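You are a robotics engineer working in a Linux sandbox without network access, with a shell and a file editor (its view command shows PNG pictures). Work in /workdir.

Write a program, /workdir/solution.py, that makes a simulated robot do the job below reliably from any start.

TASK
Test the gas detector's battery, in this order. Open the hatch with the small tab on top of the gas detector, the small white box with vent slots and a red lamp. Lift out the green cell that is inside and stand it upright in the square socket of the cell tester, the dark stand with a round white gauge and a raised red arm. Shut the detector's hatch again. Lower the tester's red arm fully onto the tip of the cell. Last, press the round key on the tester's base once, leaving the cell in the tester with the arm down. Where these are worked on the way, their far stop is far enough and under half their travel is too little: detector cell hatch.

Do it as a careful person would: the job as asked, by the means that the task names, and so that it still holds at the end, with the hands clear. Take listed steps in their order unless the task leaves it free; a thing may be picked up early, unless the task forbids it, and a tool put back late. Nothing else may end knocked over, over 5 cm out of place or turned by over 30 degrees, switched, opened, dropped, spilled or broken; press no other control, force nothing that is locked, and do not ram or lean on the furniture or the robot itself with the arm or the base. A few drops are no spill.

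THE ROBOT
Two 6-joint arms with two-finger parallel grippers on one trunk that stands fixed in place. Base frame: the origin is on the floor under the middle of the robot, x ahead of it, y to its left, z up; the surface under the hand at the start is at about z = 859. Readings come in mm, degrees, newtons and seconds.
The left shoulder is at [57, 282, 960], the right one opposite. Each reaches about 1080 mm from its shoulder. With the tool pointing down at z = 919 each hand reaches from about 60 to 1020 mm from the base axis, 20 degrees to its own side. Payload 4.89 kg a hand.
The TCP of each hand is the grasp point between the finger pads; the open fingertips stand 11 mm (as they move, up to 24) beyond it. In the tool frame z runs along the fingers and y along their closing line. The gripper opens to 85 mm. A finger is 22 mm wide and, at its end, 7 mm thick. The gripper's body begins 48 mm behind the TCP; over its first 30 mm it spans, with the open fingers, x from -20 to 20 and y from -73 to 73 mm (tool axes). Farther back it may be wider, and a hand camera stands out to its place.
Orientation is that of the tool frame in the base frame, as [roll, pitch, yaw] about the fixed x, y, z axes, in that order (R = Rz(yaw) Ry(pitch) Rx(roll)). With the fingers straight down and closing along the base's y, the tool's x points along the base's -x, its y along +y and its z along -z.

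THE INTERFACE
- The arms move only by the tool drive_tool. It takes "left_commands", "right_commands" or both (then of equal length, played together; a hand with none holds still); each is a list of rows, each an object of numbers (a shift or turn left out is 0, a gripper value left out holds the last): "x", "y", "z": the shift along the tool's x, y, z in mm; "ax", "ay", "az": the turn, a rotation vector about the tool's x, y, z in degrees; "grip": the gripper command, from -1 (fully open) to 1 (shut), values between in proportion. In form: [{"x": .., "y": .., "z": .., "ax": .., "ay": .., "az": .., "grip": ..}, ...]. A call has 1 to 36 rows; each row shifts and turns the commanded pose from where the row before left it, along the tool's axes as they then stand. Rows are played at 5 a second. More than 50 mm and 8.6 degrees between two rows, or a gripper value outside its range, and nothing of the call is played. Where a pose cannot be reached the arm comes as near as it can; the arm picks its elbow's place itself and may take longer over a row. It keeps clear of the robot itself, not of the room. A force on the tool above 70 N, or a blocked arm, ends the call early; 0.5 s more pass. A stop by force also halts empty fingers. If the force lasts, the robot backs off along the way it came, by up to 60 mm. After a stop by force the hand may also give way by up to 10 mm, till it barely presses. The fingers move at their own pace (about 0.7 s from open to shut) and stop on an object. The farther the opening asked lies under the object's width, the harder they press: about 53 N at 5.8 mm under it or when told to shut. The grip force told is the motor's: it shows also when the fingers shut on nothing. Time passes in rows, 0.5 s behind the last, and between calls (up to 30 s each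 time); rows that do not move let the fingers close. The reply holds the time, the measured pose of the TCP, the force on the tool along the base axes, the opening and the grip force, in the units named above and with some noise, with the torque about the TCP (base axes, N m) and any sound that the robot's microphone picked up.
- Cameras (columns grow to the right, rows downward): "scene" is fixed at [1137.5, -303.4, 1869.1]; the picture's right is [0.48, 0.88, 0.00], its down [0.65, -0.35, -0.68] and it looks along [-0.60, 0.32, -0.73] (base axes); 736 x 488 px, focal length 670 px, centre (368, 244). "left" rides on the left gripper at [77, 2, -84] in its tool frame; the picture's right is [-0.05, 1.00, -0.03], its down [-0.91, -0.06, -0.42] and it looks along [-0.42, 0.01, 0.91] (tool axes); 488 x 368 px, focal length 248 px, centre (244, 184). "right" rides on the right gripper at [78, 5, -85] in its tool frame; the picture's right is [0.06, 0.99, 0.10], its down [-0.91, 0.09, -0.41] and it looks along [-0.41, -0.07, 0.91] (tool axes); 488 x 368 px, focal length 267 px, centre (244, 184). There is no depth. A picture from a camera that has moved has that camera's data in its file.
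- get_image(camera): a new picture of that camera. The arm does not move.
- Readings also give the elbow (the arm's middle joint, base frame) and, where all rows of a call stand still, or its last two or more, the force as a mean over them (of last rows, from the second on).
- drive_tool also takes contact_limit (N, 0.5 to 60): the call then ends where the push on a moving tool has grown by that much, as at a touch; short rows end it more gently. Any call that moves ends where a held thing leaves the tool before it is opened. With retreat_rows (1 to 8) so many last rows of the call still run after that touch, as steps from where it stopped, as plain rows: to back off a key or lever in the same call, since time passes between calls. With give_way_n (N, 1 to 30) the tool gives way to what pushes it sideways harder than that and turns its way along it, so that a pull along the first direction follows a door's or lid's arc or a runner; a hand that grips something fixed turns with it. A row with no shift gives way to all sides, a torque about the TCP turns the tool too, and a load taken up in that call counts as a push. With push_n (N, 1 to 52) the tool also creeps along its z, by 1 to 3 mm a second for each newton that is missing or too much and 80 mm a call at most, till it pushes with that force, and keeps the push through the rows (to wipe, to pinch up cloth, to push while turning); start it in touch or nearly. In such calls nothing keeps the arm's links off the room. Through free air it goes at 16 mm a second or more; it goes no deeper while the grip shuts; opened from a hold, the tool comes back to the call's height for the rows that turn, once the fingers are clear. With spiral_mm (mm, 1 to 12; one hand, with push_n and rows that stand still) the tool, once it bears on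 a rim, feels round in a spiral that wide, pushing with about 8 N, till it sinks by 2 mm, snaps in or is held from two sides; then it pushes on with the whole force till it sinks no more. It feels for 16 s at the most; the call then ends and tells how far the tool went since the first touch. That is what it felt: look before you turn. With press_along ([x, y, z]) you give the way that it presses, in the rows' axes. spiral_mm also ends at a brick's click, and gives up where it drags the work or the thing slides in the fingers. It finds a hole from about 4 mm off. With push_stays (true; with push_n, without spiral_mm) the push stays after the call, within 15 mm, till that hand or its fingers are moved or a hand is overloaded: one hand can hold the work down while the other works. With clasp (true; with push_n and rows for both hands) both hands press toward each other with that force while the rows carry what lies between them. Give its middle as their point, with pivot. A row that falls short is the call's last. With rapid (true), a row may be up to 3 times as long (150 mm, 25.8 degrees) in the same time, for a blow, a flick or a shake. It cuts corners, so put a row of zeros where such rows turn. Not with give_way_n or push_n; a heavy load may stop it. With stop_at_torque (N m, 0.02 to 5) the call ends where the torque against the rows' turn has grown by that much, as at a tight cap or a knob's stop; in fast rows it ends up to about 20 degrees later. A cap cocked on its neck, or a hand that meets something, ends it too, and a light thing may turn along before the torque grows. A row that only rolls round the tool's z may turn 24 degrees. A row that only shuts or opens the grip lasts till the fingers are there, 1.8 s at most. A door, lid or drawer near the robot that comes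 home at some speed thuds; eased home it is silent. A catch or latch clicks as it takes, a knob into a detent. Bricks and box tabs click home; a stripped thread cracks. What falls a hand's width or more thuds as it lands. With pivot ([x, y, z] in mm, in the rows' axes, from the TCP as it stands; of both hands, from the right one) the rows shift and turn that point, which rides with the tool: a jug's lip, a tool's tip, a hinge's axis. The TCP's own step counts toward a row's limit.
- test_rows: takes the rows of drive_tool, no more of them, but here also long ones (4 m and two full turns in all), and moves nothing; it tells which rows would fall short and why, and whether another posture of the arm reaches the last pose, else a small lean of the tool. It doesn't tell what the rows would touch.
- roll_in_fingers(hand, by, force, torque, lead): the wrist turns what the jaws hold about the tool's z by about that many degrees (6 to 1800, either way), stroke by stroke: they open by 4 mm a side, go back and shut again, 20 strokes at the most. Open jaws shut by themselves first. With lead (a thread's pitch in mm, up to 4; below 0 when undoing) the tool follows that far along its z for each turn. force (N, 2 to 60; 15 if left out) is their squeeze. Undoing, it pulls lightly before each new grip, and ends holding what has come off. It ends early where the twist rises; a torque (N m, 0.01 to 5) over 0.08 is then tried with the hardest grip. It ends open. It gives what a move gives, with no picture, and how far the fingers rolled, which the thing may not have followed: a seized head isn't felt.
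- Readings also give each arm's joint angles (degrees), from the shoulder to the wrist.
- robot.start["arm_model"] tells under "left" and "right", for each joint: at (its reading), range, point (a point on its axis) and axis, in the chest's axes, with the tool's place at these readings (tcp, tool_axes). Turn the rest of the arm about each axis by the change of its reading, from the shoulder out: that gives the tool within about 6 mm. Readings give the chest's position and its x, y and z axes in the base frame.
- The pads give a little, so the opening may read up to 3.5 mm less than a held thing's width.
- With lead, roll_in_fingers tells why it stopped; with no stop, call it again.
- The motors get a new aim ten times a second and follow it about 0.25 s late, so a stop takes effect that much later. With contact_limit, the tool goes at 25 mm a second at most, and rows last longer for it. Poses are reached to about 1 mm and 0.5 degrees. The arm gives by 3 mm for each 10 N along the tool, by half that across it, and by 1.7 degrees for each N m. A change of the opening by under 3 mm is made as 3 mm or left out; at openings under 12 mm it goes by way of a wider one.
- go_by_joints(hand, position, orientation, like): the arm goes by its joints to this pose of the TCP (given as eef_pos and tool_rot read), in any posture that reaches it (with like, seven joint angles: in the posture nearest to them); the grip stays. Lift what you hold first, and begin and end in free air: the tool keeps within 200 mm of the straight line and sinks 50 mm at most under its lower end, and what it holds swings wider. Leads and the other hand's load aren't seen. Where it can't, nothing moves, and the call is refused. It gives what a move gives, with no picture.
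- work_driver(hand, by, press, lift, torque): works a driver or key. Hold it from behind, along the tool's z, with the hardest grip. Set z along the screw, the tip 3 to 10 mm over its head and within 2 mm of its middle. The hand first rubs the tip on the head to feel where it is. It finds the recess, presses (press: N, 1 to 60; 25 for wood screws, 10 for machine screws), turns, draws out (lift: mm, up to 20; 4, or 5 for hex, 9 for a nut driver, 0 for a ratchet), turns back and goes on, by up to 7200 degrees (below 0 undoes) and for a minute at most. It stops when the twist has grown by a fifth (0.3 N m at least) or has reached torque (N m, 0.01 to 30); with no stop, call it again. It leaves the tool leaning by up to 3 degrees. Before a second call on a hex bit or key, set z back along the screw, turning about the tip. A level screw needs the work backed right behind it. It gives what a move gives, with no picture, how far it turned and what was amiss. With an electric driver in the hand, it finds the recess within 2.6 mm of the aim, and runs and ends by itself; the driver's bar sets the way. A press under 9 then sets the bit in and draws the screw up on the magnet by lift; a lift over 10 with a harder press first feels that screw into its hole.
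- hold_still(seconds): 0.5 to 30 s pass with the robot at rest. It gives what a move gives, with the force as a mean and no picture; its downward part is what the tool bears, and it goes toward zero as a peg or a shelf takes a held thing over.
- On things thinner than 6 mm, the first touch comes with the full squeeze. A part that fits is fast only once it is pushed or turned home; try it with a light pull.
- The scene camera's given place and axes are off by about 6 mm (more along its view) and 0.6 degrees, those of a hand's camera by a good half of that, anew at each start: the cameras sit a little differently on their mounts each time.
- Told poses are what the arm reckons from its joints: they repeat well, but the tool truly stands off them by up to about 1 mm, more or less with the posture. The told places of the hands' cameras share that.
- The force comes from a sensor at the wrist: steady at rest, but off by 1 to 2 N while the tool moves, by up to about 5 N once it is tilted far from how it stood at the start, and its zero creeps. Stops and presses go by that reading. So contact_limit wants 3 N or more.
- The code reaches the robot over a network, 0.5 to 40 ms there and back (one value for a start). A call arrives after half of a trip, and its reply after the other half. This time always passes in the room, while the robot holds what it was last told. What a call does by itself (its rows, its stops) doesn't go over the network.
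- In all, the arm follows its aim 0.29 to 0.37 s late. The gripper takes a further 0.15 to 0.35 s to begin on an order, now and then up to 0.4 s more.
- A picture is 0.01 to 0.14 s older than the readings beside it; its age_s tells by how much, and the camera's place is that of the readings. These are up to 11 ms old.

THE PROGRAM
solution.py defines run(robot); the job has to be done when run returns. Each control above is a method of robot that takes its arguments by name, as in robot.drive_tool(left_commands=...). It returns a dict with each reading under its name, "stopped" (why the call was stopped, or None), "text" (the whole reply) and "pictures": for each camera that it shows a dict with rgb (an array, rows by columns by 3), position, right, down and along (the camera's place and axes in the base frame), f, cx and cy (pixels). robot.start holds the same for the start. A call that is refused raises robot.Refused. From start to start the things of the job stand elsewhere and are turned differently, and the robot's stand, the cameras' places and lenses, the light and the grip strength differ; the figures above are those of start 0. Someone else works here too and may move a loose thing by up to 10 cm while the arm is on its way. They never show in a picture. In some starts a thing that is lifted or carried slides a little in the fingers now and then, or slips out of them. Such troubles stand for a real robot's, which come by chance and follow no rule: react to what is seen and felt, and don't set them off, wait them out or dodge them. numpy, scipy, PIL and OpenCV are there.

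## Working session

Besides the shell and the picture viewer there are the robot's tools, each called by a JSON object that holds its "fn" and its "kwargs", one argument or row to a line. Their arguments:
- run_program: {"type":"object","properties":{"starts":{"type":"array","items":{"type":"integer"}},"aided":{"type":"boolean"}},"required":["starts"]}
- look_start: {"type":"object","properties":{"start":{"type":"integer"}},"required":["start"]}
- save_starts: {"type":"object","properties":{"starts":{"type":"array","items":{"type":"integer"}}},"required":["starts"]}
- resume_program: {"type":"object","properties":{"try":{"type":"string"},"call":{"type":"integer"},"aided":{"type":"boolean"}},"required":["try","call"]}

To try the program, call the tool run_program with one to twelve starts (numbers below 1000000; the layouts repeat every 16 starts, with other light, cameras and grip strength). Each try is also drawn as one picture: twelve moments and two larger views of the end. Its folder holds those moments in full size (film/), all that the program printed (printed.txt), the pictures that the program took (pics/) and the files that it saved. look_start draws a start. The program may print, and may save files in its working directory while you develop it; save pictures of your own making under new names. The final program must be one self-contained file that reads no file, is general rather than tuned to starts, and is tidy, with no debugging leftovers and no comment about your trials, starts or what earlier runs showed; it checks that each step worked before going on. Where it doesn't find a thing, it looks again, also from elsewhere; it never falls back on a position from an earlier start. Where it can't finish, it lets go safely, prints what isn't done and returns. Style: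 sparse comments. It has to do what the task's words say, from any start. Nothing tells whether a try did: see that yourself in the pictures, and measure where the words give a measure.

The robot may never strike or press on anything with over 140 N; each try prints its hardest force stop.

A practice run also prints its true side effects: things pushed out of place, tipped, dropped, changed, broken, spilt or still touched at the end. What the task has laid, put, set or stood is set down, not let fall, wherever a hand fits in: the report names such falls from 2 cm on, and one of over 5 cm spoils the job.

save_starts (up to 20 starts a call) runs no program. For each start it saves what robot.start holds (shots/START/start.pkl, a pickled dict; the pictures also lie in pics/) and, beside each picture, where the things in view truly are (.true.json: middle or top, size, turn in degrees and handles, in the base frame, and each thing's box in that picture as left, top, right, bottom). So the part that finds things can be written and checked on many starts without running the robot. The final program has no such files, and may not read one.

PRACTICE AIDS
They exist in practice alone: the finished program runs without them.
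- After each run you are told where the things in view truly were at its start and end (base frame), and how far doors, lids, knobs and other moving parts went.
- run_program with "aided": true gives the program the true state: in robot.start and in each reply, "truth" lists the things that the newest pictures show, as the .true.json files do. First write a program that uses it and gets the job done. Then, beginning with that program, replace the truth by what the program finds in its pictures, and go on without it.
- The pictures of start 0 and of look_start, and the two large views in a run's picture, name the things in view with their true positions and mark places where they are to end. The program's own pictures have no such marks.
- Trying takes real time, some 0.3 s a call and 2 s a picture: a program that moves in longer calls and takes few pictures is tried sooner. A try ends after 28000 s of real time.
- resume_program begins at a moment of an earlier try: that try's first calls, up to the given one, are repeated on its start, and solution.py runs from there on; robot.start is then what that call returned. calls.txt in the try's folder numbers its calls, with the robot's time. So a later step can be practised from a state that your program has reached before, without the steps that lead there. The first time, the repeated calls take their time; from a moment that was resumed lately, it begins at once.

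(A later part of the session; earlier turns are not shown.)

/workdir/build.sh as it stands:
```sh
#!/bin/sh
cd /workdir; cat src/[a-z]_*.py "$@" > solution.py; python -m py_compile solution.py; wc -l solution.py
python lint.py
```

{"fn": "run_program", "kwargs": {
  "starts": [31250,83206,236,237,238,239]
}}

```text
start 31250: the program ran to its end; ended at 338 s after 247 calls; force stops 0; side effects: none; picture: runs/039_start31250/film.png
truly, at the start (base frame, mm): detector cell hatch middle [434.0, 82.0, 911.0], turned to -0.0 degrees (shut 0.0, open 130.0); tester bay top [438.0, -97.0, 853.0], turned -73.0 degrees; tester contact arm middle [426.0, -57.0, 924.0], turned to 120.0 degrees (shut 0.0, open 120.0); cell test key middle [452.0, -143.0, 856.0], slid to -0.0 (shut 0.0, open 3.0); ink pad middle [644.0, 146.0, 845.0], turned -87.0 degrees; detector test key middle [450.0, 137.0, 923.0], slid to -0.0 (shut 0.0, open 3.0); cell tester middle [467.0, -107.0, 884.0], turned -73.0 degrees; cleaned stamp middle [553.0, 63.0, 872.0], turned -94.0 degrees; door key card middle [554.0, -413.0, 840.0], turned -91.0 degrees; gas detector middle [444.0, 117.0, 879.0], turned -106.0 degrees; door key card middle [616.0, -414.0, 840.0], turned -88.0 degrees; wrapped lavender soap middle [554.0, -512.0, 847.0], turned -89.0 degrees; door key card middle [685.0, -415.0, 840.0], turned -89.0 degrees; changeover card middle [575.0, -36.0, 840.0], turned -86.0 degrees; wrapped lavender soap middle [616.0, -512.0, 847.0], turned -88.0 degrees; guest shower gel bottle middle [553.0, -571.0, 880.0], turned -90.0 degrees
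truly, at the end (base frame, mm): detector cell hatch middle [433.0, 79.0, 911.0], turned to -0.0 degrees (shut 0.0, open 130.0); rechargeable cell middle [438.0, -98.0, 877.0], turned 29.0 degrees; tester bay top [438.0, -97.0, 853.0], turned -73.0 degrees; tester contact arm middle [437.0, -91.0, 903.0], turned to -0.0 degrees (shut 0.0, open 120.0); cell test key middle [452.0, -143.0, 856.0], slid to -0.0 (shut 0.0, open 3.0); cell tester middle [467.0, -107.0, 884.0], turned -73.0 degrees; detector test key middle [449.0, 135.0, 923.0], slid to -0.0 (shut 0.0, open 3.0); changeover card middle [575.0, -36.0, 840.0], turned -86.0 degrees; gas detector middle [443.0, 115.0, 879.0], turned -106.0 degrees; cleaned stamp middle [553.0, 63.0, 872.0], turned -94.0 degrees; shampoo drawer middle [477.0, -24.0, 691.0], slid to 0.0 (shut 0.0, open 379.0); door key card middle [554.0, -413.0, 840.0], turned -91.0 degrees; ink pad middle [644.0, 146.0, 845.0], turned -87.0 degrees; door key card middle [616.0, -414.0, 840.0], turned -88.0 degrees
truly, parts that move: detector cell hatch turns from 0 (shut) to 130 (open) degrees: -0 at the start, -0 to 130 on the way, -0 at the end; tester contact arm turns from 0 (shut) to 120 (open) degrees: 120 at the start, -0 to 120 on the way, -0 at the end; cell test key slides from 0 (shut) to 3 (open) mm: -0 at the start, -0 to 2.9 on the way, -0 at the end; detector test key slides from 0 (shut) to 3 (open) mm: -0 at the start, -0 to -0 on the way, -0 at the end; card write key slides from 0 (shut) to 3 (open) mm: -0 at the start, -0 to -0 on the way, -0 at the end; flat number dial turns from 0 (shut) to 180 (open) degrees: 60 at the start, 60 to 60 on the way, 60 at the end; charger contact bar turns from 0 (shut) to 110 (open)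 degrees: -0 at the start, -0 to -0 on the way, -0 at the end; shampoo drawer slides from 0 (shut) to 379 (open) mm: 0 at the start, 0 to 0 on the way, 0 at the end
The cell has been tested.

start 83206: the program ran to its end; ended at 254 s after 208 calls; force stops 0; side effects: none; picture: runs/039_start83206/film.png
truly, at the start (base frame, mm): detector cell hatch middle [613.0, 94.0, 933.0], turned to -0.0 degrees (shut 0.0, open 130.0); tester bay top [623.0, -63.0, 870.0], turned -92.0 degrees; tester contact arm middle [624.0, -18.0, 947.0], turned to 120.0 degrees (shut 0.0, open 120.0); cell test key middle [621.0, -114.0, 874.0], slid to -0.0 (shut 0.0, open 3.0); detector test key middle [633.0, 153.0, 946.0], slid to -0.0 (shut 0.0, open 3.0); cell tester middle [648.0, -83.0, 905.0], turned -92.0 degrees; gas detector middle [626.0, 131.0, 899.0], turned -109.0 degrees; door key card middle [717.0, -442.0, 857.0], turned -95.0 degrees; cleaned stamp middle [749.0, 71.0, 891.0], turned -98.0 degrees; door key card middle [783.0, -447.0, 857.0], turned -91.0 degrees; changeover card middle [766.0, -38.0, 856.0], turned -90.0 degrees; wrapped lavender soap middle [712.0, -548.0, 879.0], turned -93.0 degrees; door key card middle [851.0, -452.0, 857.0], turned -93.0 degrees
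truly, at the end (base frame, mm): detector cell hatch middle [611.0, 91.0, 933.0], turned to -0.0 degrees (shut 0.0, open 130.0); rechargeable cell middle [621.0, -64.0, 896.0], turned 11.0 degrees; tester bay top [623.0, -63.0, 870.0], turned -92.0 degrees; tester contact arm middle [623.0, -57.0, 925.0], turned to -0.0 degrees (shut 0.0, open 120.0); cell test key middle [621.0, -114.0, 874.0], slid to -0.0 (shut 0.0, open 3.0); cell tester middle [648.0, -83.0, 905.0], turned -92.0 degrees; detector test key middle [632.0, 150.0, 946.0], slid to -0.0 (shut 0.0, open 3.0); gas detector middle [624.0, 129.0, 899.0], turned -109.0 degrees; changeover card middle [766.0, -38.0, 856.0], turned -90.0 degrees; cleaned stamp middle [749.0, 71.0, 891.0], turned -98.0 degrees; ink pad middle [847.0, 155.0, 862.0], turned -91.0 degrees
truly, parts that move: detector cell hatch turns from 0 (shut) to 130 (open) degrees: -0 at the start, -0 to 130 on the way, -0 at the end; tester contact arm turns from 0 (shut) to 120 (open) degrees: 120 at the start, -0 to 120 on the way, -0 at the end; cell test key slides from 0 (shut) to 3 (open) mm: -0 at the start, -0 to 3.1 on the way, -0 at the end; detector test key slides from 0 (shut) to 3 (open) mm: -0 at the start, -0 to -0 on the way, -0 at the end; charger contact bar turns from 0 (shut) to 110 (open) degrees: -0 at the start, -0 to -0 on the way, -0 at the end
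The cell has been tested.

start 236: the program ran to its end; ended at 318 s after 263 calls; force stops 0; side effects: none; picture: runs/039_start236/film.png
truly, at the start (base frame, mm): detector cell hatch middle [436.0, 82.0, 949.0], turned to -0.0 degrees (shut 0.0, open 130.0); tester bay top [427.0, -71.0, 890.0], turned -83.0 degrees; tester contact arm middle [422.0, -31.0, 963.0], turned to 115.4 degrees (shut 0.0, open 120.0); cell test key middle [432.0, -118.0, 894.0], slid to -0.0 (shut 0.0, open 3.0); detector test key middle [450.0, 139.0, 961.0], slid to -0.0 (shut 0.0, open 3.0); cell tester middle [453.0, -86.0, 923.0], turned -83.0 degrees; gas detector middle [445.0, 118.0, 917.0], turned -104.0 degrees; door key card middle [534.0, -411.0, 878.0], turned -93.0 degrees; door key card middle [597.0, -414.0, 878.0], turned -89.0 degrees; door key card middle [659.0, -416.0, 878.0], turned -91.0 degrees; charger contact bar middle [827.0, -171.0, 944.0], turned to -0.0 degrees (shut 0.0, open 110.0); cleaned stamp middle [546.0, 84.0, 910.0], turned -95.0 degrees; changeover card middle [565.0, -20.0, 877.0], turned -87.0 degrees; wrapped lavender soap middle [593.0, -515.0, 901.0], turned -89.0 degrees; card write key middle [785.0, -422.0, 914.0], slid to -0.0 (shut 0.0, open 3.0); wrapped lavender soap middle [535.0, -514.0, 884.0], turned -90.0 degrees
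truly, at the end (base frame, mm): detector cell hatch middle [434.0, 69.0, 949.0], turned to -0.0 degrees (shut 0.0, open 130.0); rechargeable cell middle [426.0, -70.0, 915.0], turned 15.0 degrees; tester bay top [427.0, -71.0, 890.0], turned -83.0 degrees; tester contact arm middle [426.0, -65.0, 941.0], turned to -0.0 degrees (shut 0.0, open 120.0); cell test key middle [432.0, -118.0, 894.0], slid to -0.0 (shut 0.0, open 3.0); cell tester middle [453.0, -86.0, 923.0], turned -83.0 degrees; detector test key middle [448.0, 126.0, 961.0], slid to -0.0 (shut 0.0, open 3.0); gas detector middle [443.0, 106.0, 917.0], turned -103.0 degrees; changeover card middle [565.0, -20.0, 877.0], turned -87.0 degrees; cleaned stamp middle [546.0, 84.0, 910.0], turned -95.0 degrees; ink pad middle [633.0, 169.0, 883.0], turned -88.0 degrees; door key card middle [534.0, -411.0, 878.0], turned -93.0 degrees; door key card middle [597.0, -414.0, 878.0], turned -89.0 degrees
truly, parts that move: detector cell hatch turns from 0 (shut) to 130 (open) degrees: -0 at the start, -0 to 130 on the way, -0 at the end; tester contact arm turns from 0 (shut) to 120 (open) degrees: 115.4 at the start, -0 to 115.5 on the way, -0 at the end; cell test key slides from 0 (shut) to 3 (open) mm: -0 at the start, -0 to 2.9 on the way, -0 at the end; detector test key slides from 0 (shut) to 3 (open) mm: -0 at the start, -0 to -0 on the way, -0 at the end; charger contact bar turns from 0 (shut) to 110 (open) degrees: -0 at the start, -0 to -0 on the way, -0 at the end; card write key slides from 0 (shut) to 3 (open) mm: -0 at the start, -0 to -0 on the way, -0 at the end; shampoo drawer slides from 0 (shut) to 354 (open) mm: 0 at the start, 0 to 0 on the way, 0 at the end; soaps drawer slides from 0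 (shut) to 354 (open) mm: 0 at the start, 0 to 0 on the way, 0 at the end
The cell has been tested.

start 237: the program ran to its end; ended at 249 s after 206 calls; force stops 0; side effects: none; picture: runs/039_start237/film.png
truly, at the start (base frame, mm): detector cell hatch middle [363.0, 130.0, 861.0], turned to -0.0 degrees (shut 0.0, open 130.0); tester bay top [381.0, 0.0, 805.0], turned -82.0 degrees; tester contact arm middle [376.0, 39.0, 874.0], turned to 115.8 degrees (shut 0.0, open 120.0); cell test key middle [387.0, -45.0, 808.0], slid to -0.0 (shut 0.0, open 3.0); ink pad middle [555.0, 216.0, 798.0], turned -85.0 degrees; detector test key middle [378.0, 185.0, 873.0], slid to -0.0 (shut 0.0, open 3.0); cleaned stamp middle [475.0, 132.0, 823.0], turned -92.0 degrees; cell tester middle [407.0, -14.0, 836.0], turned -82.0 degrees; gas detector middle [373.0, 165.0, 831.0], turned -105.0 degrees; charger contact bar middle [759.0, -91.0, 857.0], turned to -0.0 degrees (shut 0.0, open 110.0); door key card middle [549.0, -329.0, 792.0], turned -86.0 degrees; door key card middle [489.0, -330.0, 792.0], turned -89.0 degrees; door key card middle [610.0, -328.0, 792.0], turned -88.0 degrees; card write key middle [732.0, -328.0, 828.0], slid to -0.0 (shut 0.0, open 3.0); changeover card middle [498.0, 37.0, 792.0], turned -84.0 degrees; cell charger middle [762.0, -91.0, 810.0], turned -87.0 degrees
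truly, at the end (base frame, mm): detector cell hatch middle [362.0, 127.0, 861.0], turned to -0.0 degrees (shut 0.0, open 130.0); rechargeable cell middle [381.0, -1.0, 828.0], turned 19.0 degrees; tester bay top [381.0, 0.0, 805.0], turned -82.0 degrees; tester contact arm middle [380.0, 6.0, 854.0], turned to -0.0 degrees (shut 0.0, open 120.0); cell test key middle [387.0, -46.0, 808.0], slid to -0.0 (shut 0.0, open 3.0); cell tester middle [407.0, -14.0, 836.0], turned -82.0 degrees; detector test key middle [377.0, 181.0, 873.0], slid to -0.0 (shut 0.0, open 3.0); gas detector middle [371.0, 162.0, 831.0], turned -105.0 degrees; changeover card middle [498.0, 37.0, 792.0], turned -84.0 degrees; cleaned stamp middle [475.0, 132.0, 823.0], turned -92.0 degrees; ink pad middle [555.0, 216.0, 798.0], turned -85.0 degrees; door key card middle [489.0, -330.0, 792.0], turned -89.0 degrees; door key card middle [549.0, -329.0, 792.0], turned -86.0 degrees; charger contact bar middle [759.0, -91.0, 857.0], turned to -0.0 degrees (shut 0.0, open 110.0); cotton guest napkin middle [651.0, 783.0, 802.0], its own corners [[785.0, 626.0, 801.0], [769.0, 940.0, 803.0], [527.0, 936.0, 802.0], [542.0, 622.0, 802.0]], 100% lying open
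truly, parts that move: detector cell hatch turns from 0 (shut) to 130 (open) degrees: -0 at the start, -0 to 130 on the way, -0 at the end; tester contact arm turns from 0 (shut) to 120 (open) degrees: 115.8 at the start, -0 to 115.8 on the way, -0 at the end; cell test key slides from 0 (shut) to 3 (open) mm: -0 at the start, -0 to 2.8 on the way, -0 at the end; detector test key slides from 0 (shut) to 3 (open) mm: -0 at the start, -0 to -0 on the way, -0 at the end; charger contact bar turns from 0 (shut) to 110 (open) degrees: -0 at the start, -0 to -0 on the way, -0 at the end; card write key slides from 0 (shut) to 3 (open) mm: -0 at the start, -0 to -0 on the way, -0 at the end
The cell has been tested.

start 238: the program ran to its end; ended at 249 s after 203 calls; force stops 0; side effects: none; picture: runs/039_start238/film.png
truly, at the start (base frame, mm): detector cell hatch middle [481.0, 104.0, 955.0], turned to -0.0 degrees (shut 0.0, open 130.0); tester bay top [481.0, -74.0, 892.0], turned -79.0 degrees; tester contact arm middle [473.0, -32.0, 970.0], turned to 114.0 degrees (shut 0.0, open 120.0); cell test key middle [491.0, -125.0, 896.0], slid to -0.0 (shut 0.0, open 3.0); detector test key middle [506.0, 162.0, 968.0], slid to -0.0 (shut 0.0, open 3.0); gas detector middle [497.0, 141.0, 921.0], turned -113.0 degrees; cleaned stamp middle [621.0, 82.0, 913.0], turned -99.0 degrees; cell tester middle [511.0, -88.0, 927.0], turned -79.0 degrees; ink pad middle [722.0, 163.0, 884.0], turned -92.0 degrees; door key card middle [572.0, -431.0, 878.0], turned -97.0 degrees; changeover card middle [634.0, -27.0, 878.0], turned -91.0 degrees; door key card middle [639.0, -438.0, 878.0], turned -93.0 degrees; wrapped lavender soap middle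 [564.0, -537.0, 887.0], turned -94.0 degrees; door key card middle [707.0, -445.0, 878.0], turned -95.0 degrees
truly, at the end (base frame, mm): detector cell hatch middle [480.0, 101.0, 955.0], turned to -0.0 degrees (shut 0.0, open 130.0); rechargeable cell middle [481.0, -74.0, 918.0], turned 23.0 degrees; tester bay top [482.0, -73.0, 892.0], turned -79.0 degrees; tester contact arm middle [481.0, -67.0, 947.0], turned to -0.0 degrees (shut 0.0, open 120.0); cell test key middle [491.0, -124.0, 896.0], slid to -0.0 (shut 0.0, open 3.0); cell tester middle [511.0, -88.0, 927.0], turned -79.0 degrees; detector test key middle [504.0, 159.0, 968.0], slid to -0.0 (shut 0.0, open 3.0); changeover card middle [634.0, -27.0, 878.0], turned -91.0 degrees; gas detector middle [496.0, 138.0, 921.0], turned -113.0 degrees; cleaned stamp middle [621.0, 82.0, 913.0], turned -99.0 degrees; door key card middle [572.0, -431.0, 878.0], turned -97.0 degrees; ink pad middle [722.0, 163.0, 884.0], turned -92.0 degrees
truly, parts that move: detector cell hatch turns from 0 (shut) to 130 (open) degrees: -0 at the start, -0 to 130 on the way, -0 at the end; tester contact arm turns from 0 (shut) to 120 (open) degrees: 114 at the start, -0 to 114 on the way, -0 at the end; cell test key slides from 0 (shut) to 3 (open) mm: -0 at the start, -0 to 3.1 on the way, -0 at the end; detector test key slides from 0 (shut) to 3 (open) mm: -0 at the start, -0 to -0 on the way, -0 at the end; shampoo drawer slides from 0 (shut) to 386 (open) mm: 0 at the start, 0 to 0 on the way, 0 at the end; charger contact bar turns from 0 (shut) to 110 (open) degrees: -0 at the start, -0 to -0 on the way, -0 at the end; shower gel drawer slides from 0 (shut) to 386 (open) mm: 0 at the start, 0 to 0 on the way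, 0 at the end
The cell has been tested.

start 239: the program ran to its end; ended at 253 s after 207 calls; force stops 0; side effects: none; picture: runs/039_start239/film.png
truly, at the start (base frame, mm): detector cell hatch middle [436.0, 124.0, 944.0], turned to -0.0 degrees (shut 0.0, open 130.0); tester bay top [474.0, -30.0, 887.0], turned -79.0 degrees; tester contact arm middle [466.0, 7.0, 958.0], turned to 111.8 degrees (shut 0.0, open 120.0); cell test key middle [483.0, -76.0, 891.0], slid to -0.0 (shut 0.0, open 3.0); detector test key middle [451.0, 179.0, 956.0], slid to -0.0 (shut 0.0, open 3.0); gas detector middle [445.0, 159.0, 913.0], turned -105.0 degrees; cell tester middle [500.0, -43.0, 919.0], turned -79.0 degrees; cleaned stamp middle [562.0, 121.0, 906.0], turned -92.0 degrees; ink pad middle [642.0, 206.0, 879.0], turned -85.0 degrees; changeover card middle [586.0, 24.0, 874.0], turned -84.0 degrees; door key card middle [579.0, -347.0, 875.0], turned -89.0 degrees
truly, at the end (base frame, mm): detector cell hatch middle [435.0, 121.0, 944.0], turned to -0.0 degrees (shut 0.0, open 130.0); rechargeable cell middle [473.0, -31.0, 911.0], turned 23.0 degrees; tester bay top [473.0, -30.0, 887.0], turned -79.0 degrees; tester contact arm middle [472.0, -25.0, 937.0], turned to -0.0 degrees (shut 0.0, open 120.0); cell test key middle [482.0, -76.0, 891.0], slid to -0.0 (shut 0.0, open 3.0); cell tester middle [500.0, -43.0, 919.0], turned -79.0 degrees; changeover card middle [586.0, 24.0, 874.0], turned -84.0 degrees; detector test key middle [450.0, 176.0, 956.0], slid to -0.0 (shut 0.0, open 3.0); cleaned stamp middle [562.0, 121.0, 906.0], turned -92.0 degrees; gas detector middle [445.0, 156.0, 913.0], turned -105.0 degrees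; door key card middle [579.0, -347.0, 875.0], turned -89.0 degrees; ink pad middle [642.0, 206.0, 879.0], turned -85.0 degrees; door key card middle [640.0, -346.0, 875.0], turned -85.0 degrees; charger contact bar middle [850.0, -103.0, 940.0], turned to -0.0 degrees (shut 0.0, open 110.0); door key card middle [701.0, -344.0, 875.0], turned -87.0 degrees; cell charger middle [853.0, -103.0, 893.0], turned -86.0 degrees
truly, parts that move: detector cell hatch turns from 0 (shut) to 130 (open) degrees: -0 at the start, -0 to 130 on the way, -0 at the end; tester contact arm turns from 0 (shut) to 120 (open) degrees: 111.8 at the start, -0 to 111.9 on the way, -0 at the end; cell test key slides from 0 (shut) to 3 (open) mm: -0 at the start, -0 to 2.8 on the way, -0 at the end; detector test key slides from 0 (shut) to 3 (open) mm: -0 at the start, -0 to -0 on the way, -0 at the end; charger contact bar turns from 0 (shut) to 110 (open) degrees: -0 at the start, -0 to -0 on the way, -0 at the end; card write key slides from 0 (shut) to 3 (open) mm: -0 at the start, -0 to -0 on the way, -0 at the end
The cell has been tested.
```

```bash
cd /workdir && cat runs/039_start236/printed.txt; head -c 9000 runs/039_start236/calls.txt; ls runs/039_start236/pics | grep png | wc -l
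```

```text
The cell has been tested.
1 0.0 s get_image
2 0.1 s get_image
3 0.1 s get_image
4 2.2 s drive_tool
5 3.7 s drive_tool
6 3.7 s get_image
7 5.6 s drive_tool
8 5.6 s get_image
9 9.6 s test_rows
10 11.2 s drive_tool
11 11.3 s get_image
12 11.3 s test_rows
13 13.2 s drive_tool
14 13.2 s get_image
15 13.2 s test_rows
16 15.5 s drive_tool
17 15.5 s get_image
18 28.9 s test_rows
19 31.1 s drive_tool
20 31.2 s get_image
21 31.2 s test_rows
22 33.3 s drive_tool
23 33.3 s get_image
24 33.3 s test_rows
25 35.4 s drive_tool
26 35.4 s get_image
27 40.7 s test_rows
28 40.8 s test_rows
29 42.2 s drive_tool
30 45.8 s drive_tool
31 45.8 s get_image
32 47.7 s drive_tool
33 50.8 s drive_tool
34 53.2 s drive_tool
35 55.0 s drive_tool
36 56.7 s drive_tool
37 58.2 s drive_tool
38 59.3 s drive_tool
39 60.2 s drive_tool
40 61.1 s drive_tool
41 62.0 s drive_tool
42 62.9 s drive_tool
43 63.8 s drive_tool
44 64.9 s drive_tool
45 65.8 s drive_tool
46 66.7 s drive_tool
47 67.6 s drive_tool
48 68.5 s drive_tool
49 69.4 s drive_tool
50 70.3 s drive_tool
51 71.2 s drive_tool
52 72.0 s drive_tool
53 72.9 s drive_tool
54 73.8 s drive_tool
55 74.7 s drive_tool
56 75.6 s drive_tool
57 76.5 s drive_tool
58 77.4 s drive_tool
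59 78.3 s drive_tool
60 79.2 s drive_tool
61 80.1 s drive_tool
62 81.0 s drive_tool
63 82.5 s drive_tool
64 83.6 s drive_tool
65 84.6 s drive_tool
66 85.9 s drive_tool
67 87.8 s drive_tool
68 88.9 s drive_tool
69 91.2 s drive_tool
70 94.5 s drive_tool
71 96.8 s drive_tool
72 96.9 s test_rows
73 99.2 s drive_tool
74 99.2 s get_image
75 99.2 s test_rows
76 101.3 s drive_tool
77 101.3 s get_image
78 104.1 s drive_tool
79 105.2 s drive_tool
80 107.9 s drive_tool
81 107.9 s test_rows
82 107.9 s test_rows
83 109.2 s drive_tool
84 111.7 s drive_tool
85 111.7 s get_image
86 113.0 s drive_tool
87 116.1 s drive_tool
88 118.5 s drive_tool
89 120.2 s drive_tool
90 122.0 s drive_tool
91 123.5 s drive_tool
92 124.5 s drive_tool
93 125.4 s drive_tool
94 126.3 s drive_tool
95 127.2 s drive_tool
96 128.1 s drive_tool
97 129.1 s drive_tool
98 130.0 s drive_tool
99 130.9 s drive_tool
100 131.8 s drive_tool
101 132.7 s drive_tool
102 133.6 s drive_tool
103 134.4 s drive_tool
104 135.3 s drive_tool
105 136.2 s drive_tool
106 137.1 s drive_tool
107 138.2 s drive_tool
108 139.1 s drive_tool
109 140.0 s drive_tool
110 140.9 s drive_tool
111 141.8 s drive_tool
112 142.7 s drive_tool
113 143.7 s drive_tool
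114 145.4 s drive_tool
115 146.5 s drive_tool
116 148.4 s drive_tool
117 149.5 s drive_tool
118 151.8 s drive_tool
119 155.1 s drive_tool
120 157.4 s drive_tool
121 157.5 s test_rows
122 159.8 s drive_tool
123 159.8 s get_image
124 159.8 s test_rows
125 161.9 s drive_tool
126 161.9 s get_image
127 163.0 s test_rows
128 164.8 s drive_tool
129 165.7 s drive_tool
130 167.2 s drive_tool
131 168.7 s drive_tool
132 171.7 s drive_tool
133 173.6 s drive_tool
134 174.5 s drive_tool
135 174.5 s test_rows
136 177.0 s drive_tool
137 177.0 s get_image
138 177.0 s test_rows
139 179.1 s drive_tool
140 179.1 s get_image
141 180.2 s test_rows
142 182.3 s drive_tool
143 182.3 s get_image
144 182.3 s test_rows
145 184.4 s drive_tool
146 184.4 s get_image
147 185.5 s test_rows
148 187.5 s drive_tool
149 191.6 s drive_tool
150 193.3 s drive_tool
151 195.2 s drive_tool
152 196.7 s drive_tool
153 196.7 s test_rows
154 199.4 s drive_tool
155 199.4 s get_image
156 200.7 s drive_tool
157 203.3 s drive_tool
158 204.8 s drive_tool
159 206.5 s drive_tool
160 206.5 s test_rows
161 208.2 s drive_tool
162 208.2 s get_image
163 208.3 s test_rows
164 210.2 s drive_tool
165 210.2 s get_image
166 211.4 s test_rows
167 213.0 s drive_tool
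168 213.0 s get_image
169 213.1 s test_rows
170 215.2 s drive_tool
171 215.2 s get_image
172 216.2 s test_rows
173 218.4 s drive_tool
174 219.3 s drive_tool
175 220.8 s drive_tool
176 222.3 s drive_tool
177 225.2 s drive_tool
178 226.7 s drive_tool
179 227.6 s drive_tool
180 227.6 s test_rows
181 230.0 s drive_tool
182 230.0 s get_image
183 230.0 s test_rows
184 232.1 s drive_tool
185 232.1 s get_image
186 233.2 s test_rows
187 235.0 s drive_tool
188 235.9 s drive_tool
189 237.4 s drive_tool
190 239.3 s drive_tool
191 242.2 s drive_tool
192 243.7 s drive_tool
193 244.6 s drive_tool
194 244.6 s test_rows
195 247.1 s drive_tool
196 247.1 s get_image
197 247.1 s test_rows
198 249.2 s drive_tool
199 249.2 s get_image
200 250.3 s test_rows
201 251.4 s drive_tool
202 252.3 s drive_tool
203 253.6 s drive_tool
204 254.5 s drive_tool
205 255.3 s drive_tool
206 256.2 s drive_tool
207 257.1 s drive_tool
208 258.0 s drive_tool
209 258.9 s drive_tool
210 259.8 s drive_tool
211 260.7 s drive_tool
212 261.6 s drive_tool
213 262.5 s drive_tool
214 263.4 s drive_tool
215 264.3 s drive_tool
216 265.2 s drive_tool
217 266.1 s drive_tool
218 267.0 s drive_tool
219 268.5 s drive_tool
220 268.5 s test_rows
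221 270.8 s drive_tool
222 270.8 s get_image
223 270.8 s test_rows
224 272.9 s drive_tool
225 272.9 s get_image
226 275.7 s drive_tool
227 276.8 s drive_tool
228 279.5 s drive_tool
229 279.5 s test_rows
230 282.0 s drive_tool
231 282.0 s get_image
232 284.9 s drive_tool
233 289.4 s drive_tool
234 290.3 s drive_tool
235 291.2 s drive_tool
236 292.1 s drive_tool
237 293.0 s drive_tool
238 293.9 s drive_tool
239 295.4 s drive_tool
240 295.4 s test_rows
241 297.5 s drive_tool
242 297.5 s get_image
243 297.5 s test_rows
244 299.4 s drive_tool
245 299.4 s get_image
246 300.7 s test_rows
247 303.0 s drive_tool
248 303.0 s get_image
249 304.3 s drive_tool
250 305.2 s drive_tool
251 306.1 s drive_tool
252 306.9 s drive_tool
253 307.8 s drive_tool
254 308.7 s drive_tool
255 310.4 s drive_tool
256 310.4 s test_rows
257 312.1 s drive_tool
258 312.2 s get_image
259 312.2 s test_rows
260 314.1 s drive_tool
261 314.1 s get_image
262 316.4 s drive_tool
263 317.5 s drive_tool
41
```

```bash
cd /workdir && cat src/e_job.py
```

```text
# ---------------------------------------------------------------- the job

# The point that the held cell will rest on, in the tool's axes, and how the tool has to stand for that:
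# its bearing from the tester's front and its tilt. Held without tilt, the cell lies.
Held = namedtuple("Held", "foot bearing tilt")


class Job(Scout):
    def __init__(self, robot):
        super().__init__(robot)
        self.left_hold, self.drawn = None, np.zeros(3)

    def achieve(self, thing, attempt, done, tries):
        """Makes the attempt and looks at the thing, until `done` accepts what was felt and seen."""
        trouble = Trouble(f"the {thing.name} did not end up as it should")
        for _ in range(tries):
            try:
                felt = attempt()
            except Trouble as mishap:
                felt, trouble = None, mishap
                print(f"Looking again: {mishap}.")
                self.withdraw()
            self.track(thing)
            if done(felt):
                return
        raise trouble

    def withdraw(self):
        if not self.right.holds(CELL_WIDTH * self.scale):
            self.held = None
        if not self.held and 4 < self.right.width < 26:
            self.right.grip(self.right.width + 14)
        self.right.lift(45)

    def stand_clear(self):
        """Sets down whatever the hands hold and takes them away."""
        for action in (self.withdraw, self.set_cell_down, self.return_detector, self.let_go):
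            try:
                action()
            except Trouble as trouble:
                print(f"While standing clear: {trouble}.")

    # -- holding the detector

    def steady(self, place):
        self.left_hold = place
        self.left.creep(place)
        self.left.grip(SHUT)
        if not self.left.holds(DETECTOR_WIDTH * self.scale):
            raise Trouble("the left hand did not get hold of the detector")

    def hold_rear(self):
        if self.left_hold is None:
            axes, place = lean(-self.detector.axes[:, 0], 45), self.detector.at((-42, 0, 45))
            self.left.follow([(place - 110 * axes[:, 2] + 30 * UP, axes), (place - 65 * axes[:, 2], axes)], opening=74)
            self.steady(place)

    def let_go(self, park=True):
        """The left hand sets the detector down, opens and goes clear."""
        left = self.left
        if self.left_hold is not None:
            if left.place[2] > self.left_hold[2] + 2 and left.width < 60:
                left.move(np.append(left.aim[0][:2], self.left_hold[2]), slack=np.inf, contact_limit=30)
            left.grip(OPEN)
            self.left_hold = None
            left.move(left.place - 75 * left.axes[:, 2], slack=np.inf)
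        if park:
            height = max(min(self.bench.level[0] + 200, self.survey_height), left.place[2])
            left.follow([(np.append(spot, height), left.axes) for spot in (left.place[:2], PARKED)], slack=np.inf)

    def slide_detector(self, shift):
        self.hold_rear()
        self.left.move(self.left.aim[0] + shift, step=8)
        self.detector.pose[:2] += shift[:2]
        self.drawn += shift

    def return_detector(self):
        if self.drawn.any():
            self.slide_detector(-self.drawn)

    def way_into_reach(self):
        """How far the detector has to be drawn toward the robot for the right hand to work its tab."""
        detector = self.detector
        way = unit(np.cross(UP, self.tester.at((0, 0, 0)) - detector.at((0, 0, 0))))
        way *= -np.sign(way[0])
        for shift in np.outer((0, 40, 70, 100), way):
            if self.right.reaches([(detector.at((70, 0, 175)) + shift, lean(detector.axes[:, 0], 12))]):
                break
        return shift

    def take_hold(self):
        """Leaves the detector within reach, its hatch out of the catch and its rear in the left hand."""
        try:
            if self.left_hold is not None:
                self.let_go()
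            shift = np.zeros(3) if self.drawn.any() else self.way_into_reach()
            if shift.any():
                self.slide_detector(shift)
                self.let_go()
                self.track(self.detector)
            if self.detector.angle < 5:
                self.unlatch()
            self.hold_rear()
        except Trouble:
            self.withdraw()
            self.let_go()
            raise

    # -- the hatch

    def unlatch(self):
        """Pulls the tab out of its catch while the left hand straddles the detector and holds it down."""
        left, right, detector = self.left, self.right, self.detector
        ahead, across, _ = detector.axes.T
        axes = lean(ahead, 13)
        tab = detector.at((55, 0, 78), detector.angle) + 1.5 * ahead - 8 * UP - axes @ (-11, 0, TIP)
        straddle = detector.at((12, 0, 91)) - 20 * ahead - 36 * UP
        self.travel(tab + 70 * UP + 45 * ahead, axes, OPEN)
        left.move(straddle + 110 * UP, lean(-ahead, 5))
        self.glance(detector)
        left.move(straddle + 60 * UP, opening=70)
        self.steady(straddle)
        right.move(tab + 25 * UP + 10 * ahead, opening=36)
        right.creep(tab)
        self.pull_tab(across)
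        right.grip(36)
        right.follow([(right.place + 14 * (ahead + UP), axes), (tab + 70 * UP + 45 * ahead, axes)])
        self.let_go(park=False)

    def pull_tab(self, across):
        left, right = self.left, self.right
        left_rest, rest, left_start, start = left.force, right.force, left.place, right.place
        right.grip(SHUT)
        twist = 0
        for _ in range(24):
            pull, push = (rest - right.force)[2], (left.force - left_rest)[2]
            rise, left_rise = (right.place - start)[2], (left.place - left_start)[2]
            if rise > 13 + 0.3 * max(pull, 0) or right.width < 14 or left_rise < -6:
                break
            # The left hand answers the pull and its moment, so that the detector stays flat on the bench.
            sink = np.clip((min(61, 1.15 * pull + 4 + 5 * max(left_rise - 0.7, 0)) - push) / 2.8, -12, 3)
            nod = 0.085 * (pull + 3) - twist
            stopped = self.rig.drive({left: [left.row(-sink * UP, nod * across)], right: [right.row(2 * UP)]})
            twist = 0 if stopped else twist + nod
        self.rig.drive({hand: hand.rows([(hand.place, hand.axes)])[:1] for hand in (left, right)})

    def swing(self, goal):
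        """Pinches the tab lightly and leads it round the hinge."""
        right, detector = self.right, self.detector
        (ahead, across, _), angle = detector.axes.T, detector.angle

        def leaning(degrees):
            return lean(ahead, 12 + 0.22 * degrees)

        def outward(degrees):
            return 20 * unit(turn(-across, degrees) @ ahead - leaning(degrees)[:, 2])

        axes, corner = leaning(angle), 1 if angle + goal < 124 else -1
        slant = np.radians(np.clip(78 - 45 * corner - 1.22 * angle, -45, 45))
        place = detector.at((57, 0, 80 - 4 * np.tan(slant)), angle) - axes @ (-11 * corner, 0, TIP)
        self.travel(place - 45 * axes[:, 2], axes, 36)
        right.move(place + outward(angle))
        right.creep(place)
        for squeeze in (3, 6):
            right.grip(TAB_WIDTH * self.scale - squeeze)
            if right.holds(TAB_WIDTH * self.scale):
                break
        else:
            raise Trouble("the fingers missed the hatch's tab")
        offset = (place - detector.at((61, 0, 80), angle)) @ axes
        right.follow([(detector.at((61, 0, 80), a) + leaning(a) @ offset, leaning(a))
                      for a in np.linspace(angle, goal, 12)[1:]])
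        detector.pose[3] = goal
        right.grip(36)
        right.move(right.place + outward(goal))

    def press_hatch(self):
        axes = lean(self.detector.axes[:, 0], 12)
        shut, ajar = (self.detector.at((60, 0, 84), a) - axes @ (11, 0, TIP) for a in (0, self.detector.angle))
        self.travel(shut + 50 * UP, axes, SHUT)
        self.right.move(ajar + 5 * UP)
        clicks, rest = self.rig.clicks, self.right.force
        self.right.touch(shut - 3 * UP)
        home = self.right.press(clicks, rest, 2, 40)
        self.right.lift(60)
        return home

    def open_hatch(self):
        def attempt():
            if self.left_hold is None or self.detector.angle < 5:
                self.take_hold()
            else:
                self.swing(64 if self.detector.angle < 50 else 131)

        self.achieve(self.detector, attempt, lambda _: self.detector.angle > 120 and self.left_hold is not None, 8)

    def shut_hatch(self):
        def attempt():
            if self.detector.angle < 14:
                return self.press_hatch()
            self.swing(60 if self.detector.angle > 80 else 6)
            return False

        self.track(self.detector)
        self.achieve(self.detector, attempt, lambda home: home and self.detector.angle < 3.5, 8)
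        self.return_detector()
        self.let_go()

    # -- the cell

    def pinch_cell(self, place, axes, foot, bearing, tilt):
        right = self.right
        self.travel(place - 85 * axes[:, 2], axes, 26)
        right.creep(place)
        right.grip(SHUT)
        self.check_grip()
        self.held = Held((foot - right.place) @ right.axes * (1, 0, 1), bearing, tilt)
        right.move(right.place + 34 * UP, step=6)

    def take_standing_cell(self, foot, side, tilt, aside=0):
        axes = lean(side, tilt)
        place = foot + (26 * self.scale + 7.5) * UP + aside * side - TIP * axes[:, 2]
        self.pinch_cell(place, axes, foot, 12, tilt)
        self.right.move(place + 90 * UP + 30 * side, step=20)

    def take_fallen_cell(self, cell):
        """A lying cell is taken aslant by its tip if it lies ready before the tester, else by its middle."""
        cell.bench[0] = max(cell.bench[0], self.bench.level[0])
        tip, middle = cell.axes[:, 0], cell.at((0, 0, 0))
        away = min((thing.way_to(middle) + 0.1 * self.front for thing in (self.tester, self.detector)),
                   key=np.linalg.norm)
        if cell.angle:
            self.take_standing_cell(middle, unit(away), 8, 6)
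        elif np.linalg.norm(middle - self.tester.at(BEFORE_TESTER)) < 30 and tip @ self.tester.axes[:, 0] > 0.93:
            cell.bench[0], axes = self.bench.level[0], lean(-tip, -45)
            self.pinch_cell(cell.at((20, 0, 2)) - axes @ (-11, 0, TIP), axes, cell.at((-24.5, 0, 7)), 12, 45)
        else:
            sign, cramped = 1 if tip @ self.front > 0 else -1, np.linalg.norm(away) < 50
            axes = turn(np.cross(UP, away), 10 * cramped) @ lean(sign * tip, 0)
            self.pinch_cell(middle + (3 + cramped) * UP - TIP * axes[:, 2], axes, middle, 90 * sign, 0)

    def fetch_cell(self):
        self.track(self.detector)
        fallen = None if self.cell_stands_in(self.detector, CELL_SEAT) else self.seek_cell()
        if fallen:
            self.take_fallen_cell(fallen)
        else:
            self.take_standing_cell(self.detector.at(CELL_SEAT), self.detector.axes[:, 0], 22)

    def resting_pose(self, spot):
        """The pose of the right hand in which the held cell rests on a spot given in the tester's axes."""
        axes = lean(turn(UP, self.held.bearing) @ self.front, self.held.tilt)
        return self.tester.at(spot) - axes @ self.held.foot, axes

    def release_cell(self):
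        self.right.grip(CELL_WIDTH * self.scale + 5)
        self.held = None
        self.right.lift(110)

    def set_cell_down(self):
        if self.held:
            place, axes = self.resting_pose(BEFORE_TESTER)
            self.travel(place + 70 * UP, axes)
            self.right.touch(place - 10 * UP)
            self.release_cell()

    def check_grip(self):
        if not self.right.holds(CELL_WIDTH * self.scale):
            raise Trouble("the cell is not between the fingers")

    def insert_cell(self):
        right, (seated, axes) = self.right, self.resting_pose(SOCKET)

        def sunk():
            self.check_grip()
            return right.place[2] < seated[2] + 13

        self.travel(seated + 90 * UP, axes)
        self.check_grip()
        self.glance(self.tester)
        # The cell may have slid between the pads, so the socket is felt for along that line.
        for shift in np.outer((0, 8, -8), np.cross(UP, axes[:, 1])):
            right.move(seated + shift + 42 * UP)
            right.touch(seated + shift - 5 * UP)
            if not sunk():
                right.drive([{}] * 3, push_n=6, spiral_mm=6, press_along=(-UP @ right.axes).tolist())
            if sunk():
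                self.release_cell()
                return
            right.lift(15)
        self.set_cell_down()
        raise Trouble("the cell did not go into the socket")

    def move_cell(self):
        def attempt():
            if not self.held:
                self.fetch_cell()
            if self.held.tilt:
                self.insert_cell()
            else:
                self.set_cell_down()

        self.achieve(self.tester, attempt, lambda _: not self.held and self.cell_stands_in(self.tester, SOCKET), 7)

    # -- the tester

    def sweep_arm(self):
        right, tester = self.right, self.tester
        axes = lean(self.front, 15)
        arc = [tester.at(ARM_HINGE + (48, 0, 2), a) - 7 * tester.axes[:, 0] - TIP * axes[:, 2]
               for a in np.linspace(max(tester.angle, 10) + 17, 8, 20)]
        self.travel(arc[0] + 50 * UP, axes, SHUT)
        self.glance(tester)
        right.creep(arc[0])
        clicks, rest = self.rig.clicks, right.force
        right.follow([(place, axes) for place in arc[1:]])
        home = right.press(clicks, rest, 2, 40)
        right.lift(70)
        return home

    def lower_arm(self):
        self.achieve(self.tester, self.sweep_arm, lambda home: home and self.tester.angle < 6, 3)

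    def push_key(self):
        right, tester = self.right, self.tester
        axes = lean(turn(UP, 45) @ self.front, 28)
        place = tester.at(KEY) - axes @ (9, 0, TIP)
        self.travel(place + 90 * UP, axes, SHUT)
        self.glance(tester)
        right.move(place + 10 * UP)
        clicks, rest = self.rig.clicks, right.force
        right.move(place + 2 * UP)
        pressed = right.press(clicks, rest, 1.5, 24)
        right.lift(120)
        return pressed

    def press_key(self):
        clicks = self.rig.clicks
        # Only the approach is tried again: the key is to be pressed once.
        self.achieve(self.tester, self.push_key, lambda pressed: pressed is not None, 3)
        if self.rig.clicks == clicks:
            raise Trouble("no click came from the key")
        if self.tester.angle > 6:
            raise Trouble("the red arm did not stay down")


def run(robot):
    job = Job(robot)
    steps = [("finding the things", job.find_things), ("opening the hatch", job.open_hatch),
             ("standing the cell in the tester", job.move_cell), ("shutting the hatch", job.shut_hatch),
             ("lowering the red arm", job.lower_arm), ("pressing the key", job.press_key)]
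    for i, (_, step) in enumerate(steps):
        try:
            step()
        except Trouble as trouble:
            print(f"Stopped, as {trouble}. Not done: {', '.join(name for name, _ in steps[i:])}.")
            break
    else:
        print("The cell has been tested.")
    job.stand_clear()
```

View /workdir/runs/039_start236/film.png

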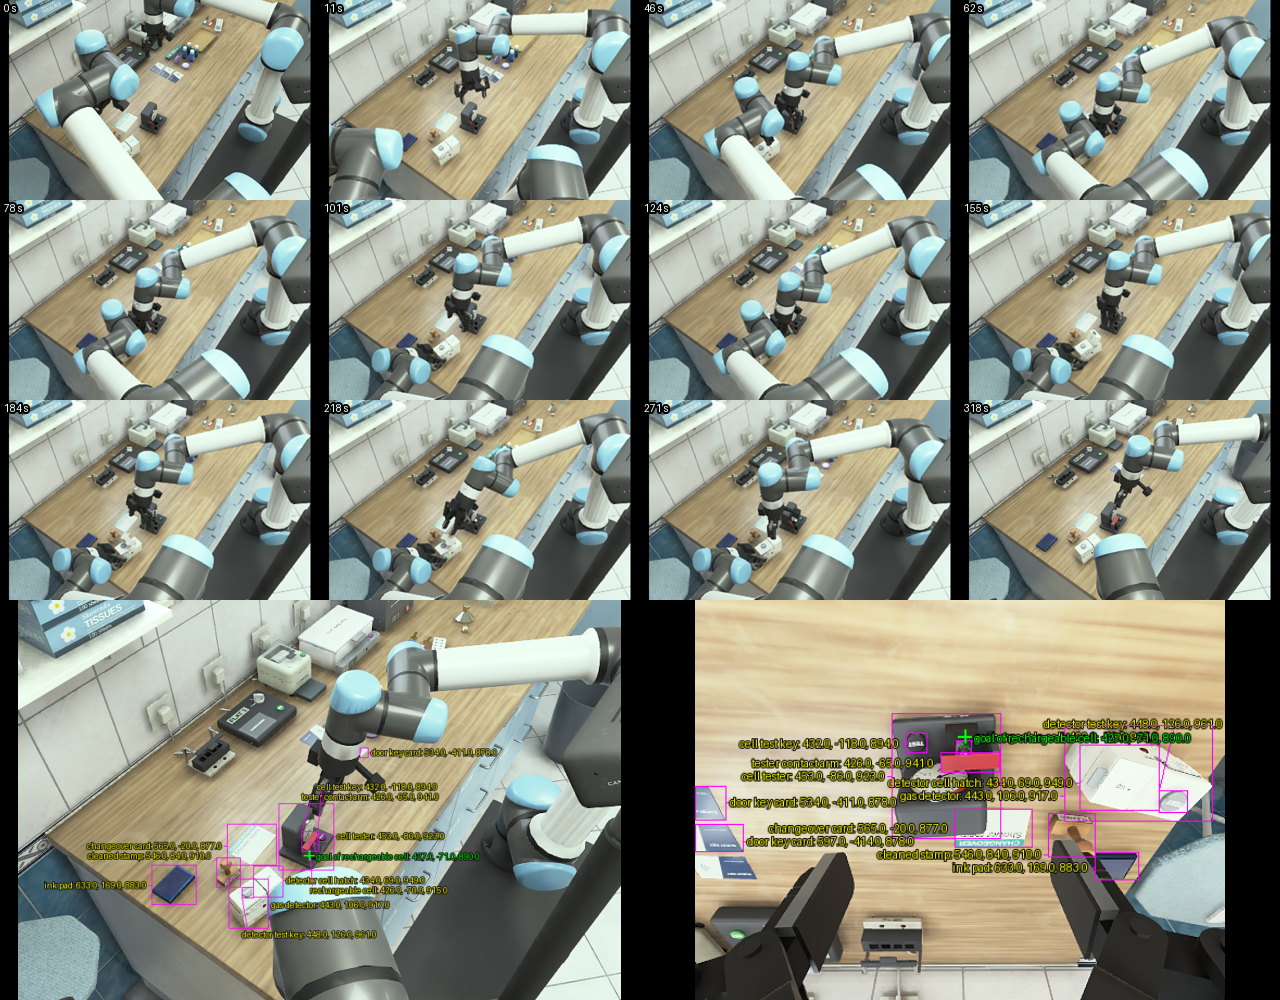

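```bash
cd /workdir && cp solution.py dev/solution_039.py && ./build.sh dev/wrap.py && cat dev/wrap.py && cat src/c_robot.py
```

```text
1183 solution.py
unused globals {'sys'}
unused methods [] unread attrs set()
long []


# ---- dev logging
import pickle, time, sys, traceback
_run = run
def run(robot):
    np.set_printoptions(precision=1, suppress=True, linewidth=200)
    data, log, J, T = [], [], [], {}
    def where():
        return "/".join(f.name for f in traceback.extract_stack() if f.name in dir(Job) and f.name not in ("snap", "achieve", "__init__"))
    call0, snap0, init0 = Rig.call, Job.snap, Job.__init__
    def call(self, name, **kw):
        r = call0(self, name, **kw)
        for t in r.get("truth") or []: T[t["name"]] = t
        if name == "drive_tool":
            o = {k: v for k, v in kw.items() if "commands" not in k}
            log.append("%.1f %s %s %s | %s %s" % (r["clock"], where(), o or "", " ; ".join("%s p%s F%s w%s g%s" % (s[0].upper(), r[s + "_eef_pos"], r[s + "_ft_force"], r[s + "_width"], r[s + "_grasp_force"]) for s in ("left", "right") if s + "_commands" in kw), r.get("heard", ""), "TOUCH" if "as was asked" in str(r["stopped"]) else (r["stopped"] or "")[:130]))
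            if any("out of reach" in k for k in r): log.append("   OUT OF REACH")
        elif name == "test_rows" and "every row" not in r["text"]: log.append("   test: " + r["text"][:160].replace("\n", " "))
        return r
    def snap(self, camera="right"):
        v = snap0(self, camera)
        data.append(dict(tag=where(), cam=camera, pic=self.rig.readings["pictures"][camera], p=self.right.place, R=self.right.axes, width=self.right.width, truth=dict(T), state=self.bench.state.copy(), held=self.held and tuple(self.held), hands={h.side: (h.place, h.axes, h.width) for h in (self.left, self.right)}))
        log.append("   pic %d %s" % (len(data) - 1, where()))
        return v
    def init(self, robot):
        J.append(self); init0(self, robot)
    drive0 = Rig.drive
    def drive(self, rows, **kw):
        r = drive0(self, rows, **kw)
        log[-1] += " E" + " ".join("%s%.1f" % (h.place - h.aim[0], np.degrees(Rotation.from_matrix(h.axes @ h.aim[1].T).magnitude())) for h in rows)
        return r
    Rig.drive = drive
    saved = [(Rig, "drive", drive0), (Rig, "call", call0), (Job, "snap", snap0), (Job, "__init__", init0)]
    def spy(cls, name):
        f = getattr(cls, name); saved.append((cls, name, f))
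        def g(self, *a, **k):
            t = time.process_time(); r = f(self, *a, **k)
            log.append("   %s %s -> %s state %s (%.1fs)" % (name, getattr(a[0], "name", "") if a else "", np.round(r, 2) if isinstance(r, float) else r, J[0].bench.state * np.r_[[1] * 7, 100, [1] * 8], time.process_time() - t))
            return r
        setattr(cls, name, g)
    Rig.call, Job.snap, Job.__init__ = call, snap, init
    for c, n in ((Bench, "search"), (Bench, "follow"), (View, "area")) + tuple(globals().get("SPY", ())): spy(c, n)
    try:
        _run(robot)
    finally:
        for c, n, f in saved: setattr(c, n, f)
        pickle.dump(data, open("data.pkl", "wb")); open("log.txt", "w").write("\n".join(log) + "\n")


# ---------------------------------------------------------------- the robot

OPEN, SHUT = 85, 0
TIP = 24  # how far the nearly shut fingertips stand beyond the TCP
ROW_KEYS = ("x", "y", "z", "ax", "ay", "az")


class Rig:
    """The robot with its two hands, its latest readings and the number of clicks heard."""

    def __init__(self, robot):
        self.robot, self.readings, self.clicks = robot, dict(robot.start), 0
        self.left, self.right = Hand(self, "left"), Hand(self, "right")

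    def call(self, name, **arguments):
        try:
            reply = getattr(self.robot, name)(**arguments)
        except self.robot.Refused as refusal:
            raise Trouble(f"the robot refused a call ({refusal})")
        self.readings.update(reply)
        self.clicks += "click" in str(reply.get("heard"))
        return reply

    def drive(self, rows, **options):
        """Plays each hand's rows; tells why they ended early, if they did."""
        reply = self.call("drive_tool", **{f"{hand.side}_commands": rows[hand] for hand in rows}, **options)
        short = next((key for key in reply if "out of reach" in key), None)
        for hand in (self.left, self.right):
            if reply["stopped"] or hand in rows and (short or "push_n" in options):
                hand.aim = hand.place, hand.axes
                continue
            for row in rows.get(hand, ()):
                (place, axes), step = hand.aim, [row.get(key, 0) for key in ROW_KEYS]
                hand.aim = place + axes @ step[:3], axes @ spin(step[3:])
        return reply["stopped"] or short


class Hand:
    """One arm. `aim` is its commanded pose, from which rows are reckoned; `place` and `axes` are measured."""

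    def __init__(self, rig, side):
        self.rig, self.side = rig, side
        self.aim = self.place, self.axes

    def read(self, name):
        return np.array(self.rig.readings[f"{self.side}_{name}"], float)

    @property
    def place(self):
        return self.read("eef_pos")

    @property
    def axes(self):
        return Rotation.from_euler("xyz", self.read("tool_rot"), degrees=True).as_matrix()

    @property
    def force(self):
        return self.read("ft_force")

    @property
    def width(self):
        return float(self.read("width"))

    def holds(self, width):
        return abs(self.width - width) < 4 and self.read("grasp_force") > 8

    def parts(self):
        return moved(gripper(self.width), self.place, self.axes)

    def row(self, shift, twist=np.zeros(3), axes=None):
        """A row for a shift and a twist that are given in the base's axes."""
        axes = self.aim[1] if axes is None else axes
        return dict(zip(ROW_KEYS, map(float, np.r_[shift @ axes, twist @ axes])))

    def rows(self, poses, step=45, swing=8):
        (place, axes), rows = self.aim, []
        for goal, goal_axes in poses:
            twist = np.degrees(Rotation.from_matrix(goal_axes @ axes.T).as_rotvec())
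            count = int(max(np.linalg.norm(goal - place) / step, np.linalg.norm(twist) / swing) + 0.999)
            rows += [self.row((goal - place) / count, twist / count, spin(twist * i / count) @ axes)
                     for i in range(count)]
            place, axes = goal, goal_axes
        return rows or [{}]

    def reaches(self, poses):
        rows = self.rows(poses, 400, 90)
        return "every row" in self.rig.call("test_rows", **{f"{self.side}_commands": rows})["text"]

    def drive(self, rows, opening=None, **options):
        if opening is not None:
            rows = [dict(row, grip=float(np.clip(1 - 2 * opening / OPEN, -1, 1))) for row in rows]
        for i in range(0, len(rows), 36):
            stopped = self.rig.drive({self: rows[i:i + 36]}, **options)
            if stopped:
                return stopped
        return None

    def settle(self):
        """Gives a hand that lags behind its aim a moment to arrive."""
        return self.drive([{}] * 3) if np.linalg.norm(self.place - self.aim[0]) > 3 else None

    def follow(self, poses, step=45, opening=None, slack=7, **options):
        stopped = self.drive(self.rows(poses, step), opening, **options) or self.settle()
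        if np.linalg.norm(self.place - poses[-1][0]) > slack:
            self.aim = self.place, self.axes
            raise Trouble(f"the {self.side} hand fell short of its goal ({stopped or 'held back'})")

    def move(self, place, axes=None, **options):
        self.follow([(place, self.aim[1] if axes is None else axes)], **options)

    def creep(self, place):
        """The last stretch to a place close to things: slow, and given up at a touch."""
        self.move(place, slack=3, contact_limit=5)

    def touch(self, place):
        """Goes toward the place until something is felt."""
        self.move(place, slack=np.inf, contact_limit=4)

    def grip(self, opening):
        self.drive([{}, {}], opening)

    def lift(self, height):
        self.move(self.place + height * UP, step=25, slack=np.inf)

    def press(self, clicks, rest, step, depth):
        """Presses down till the thing bears: lightly after a further click, else hard. Tells whether it did."""
        for _ in range(int(depth / step)):
            push = (self.force - rest)[2]
            if push > (6 if self.rig.clicks > clicks else 60) or self.drive([self.row(-step * UP)]):
                return True
        return False
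```

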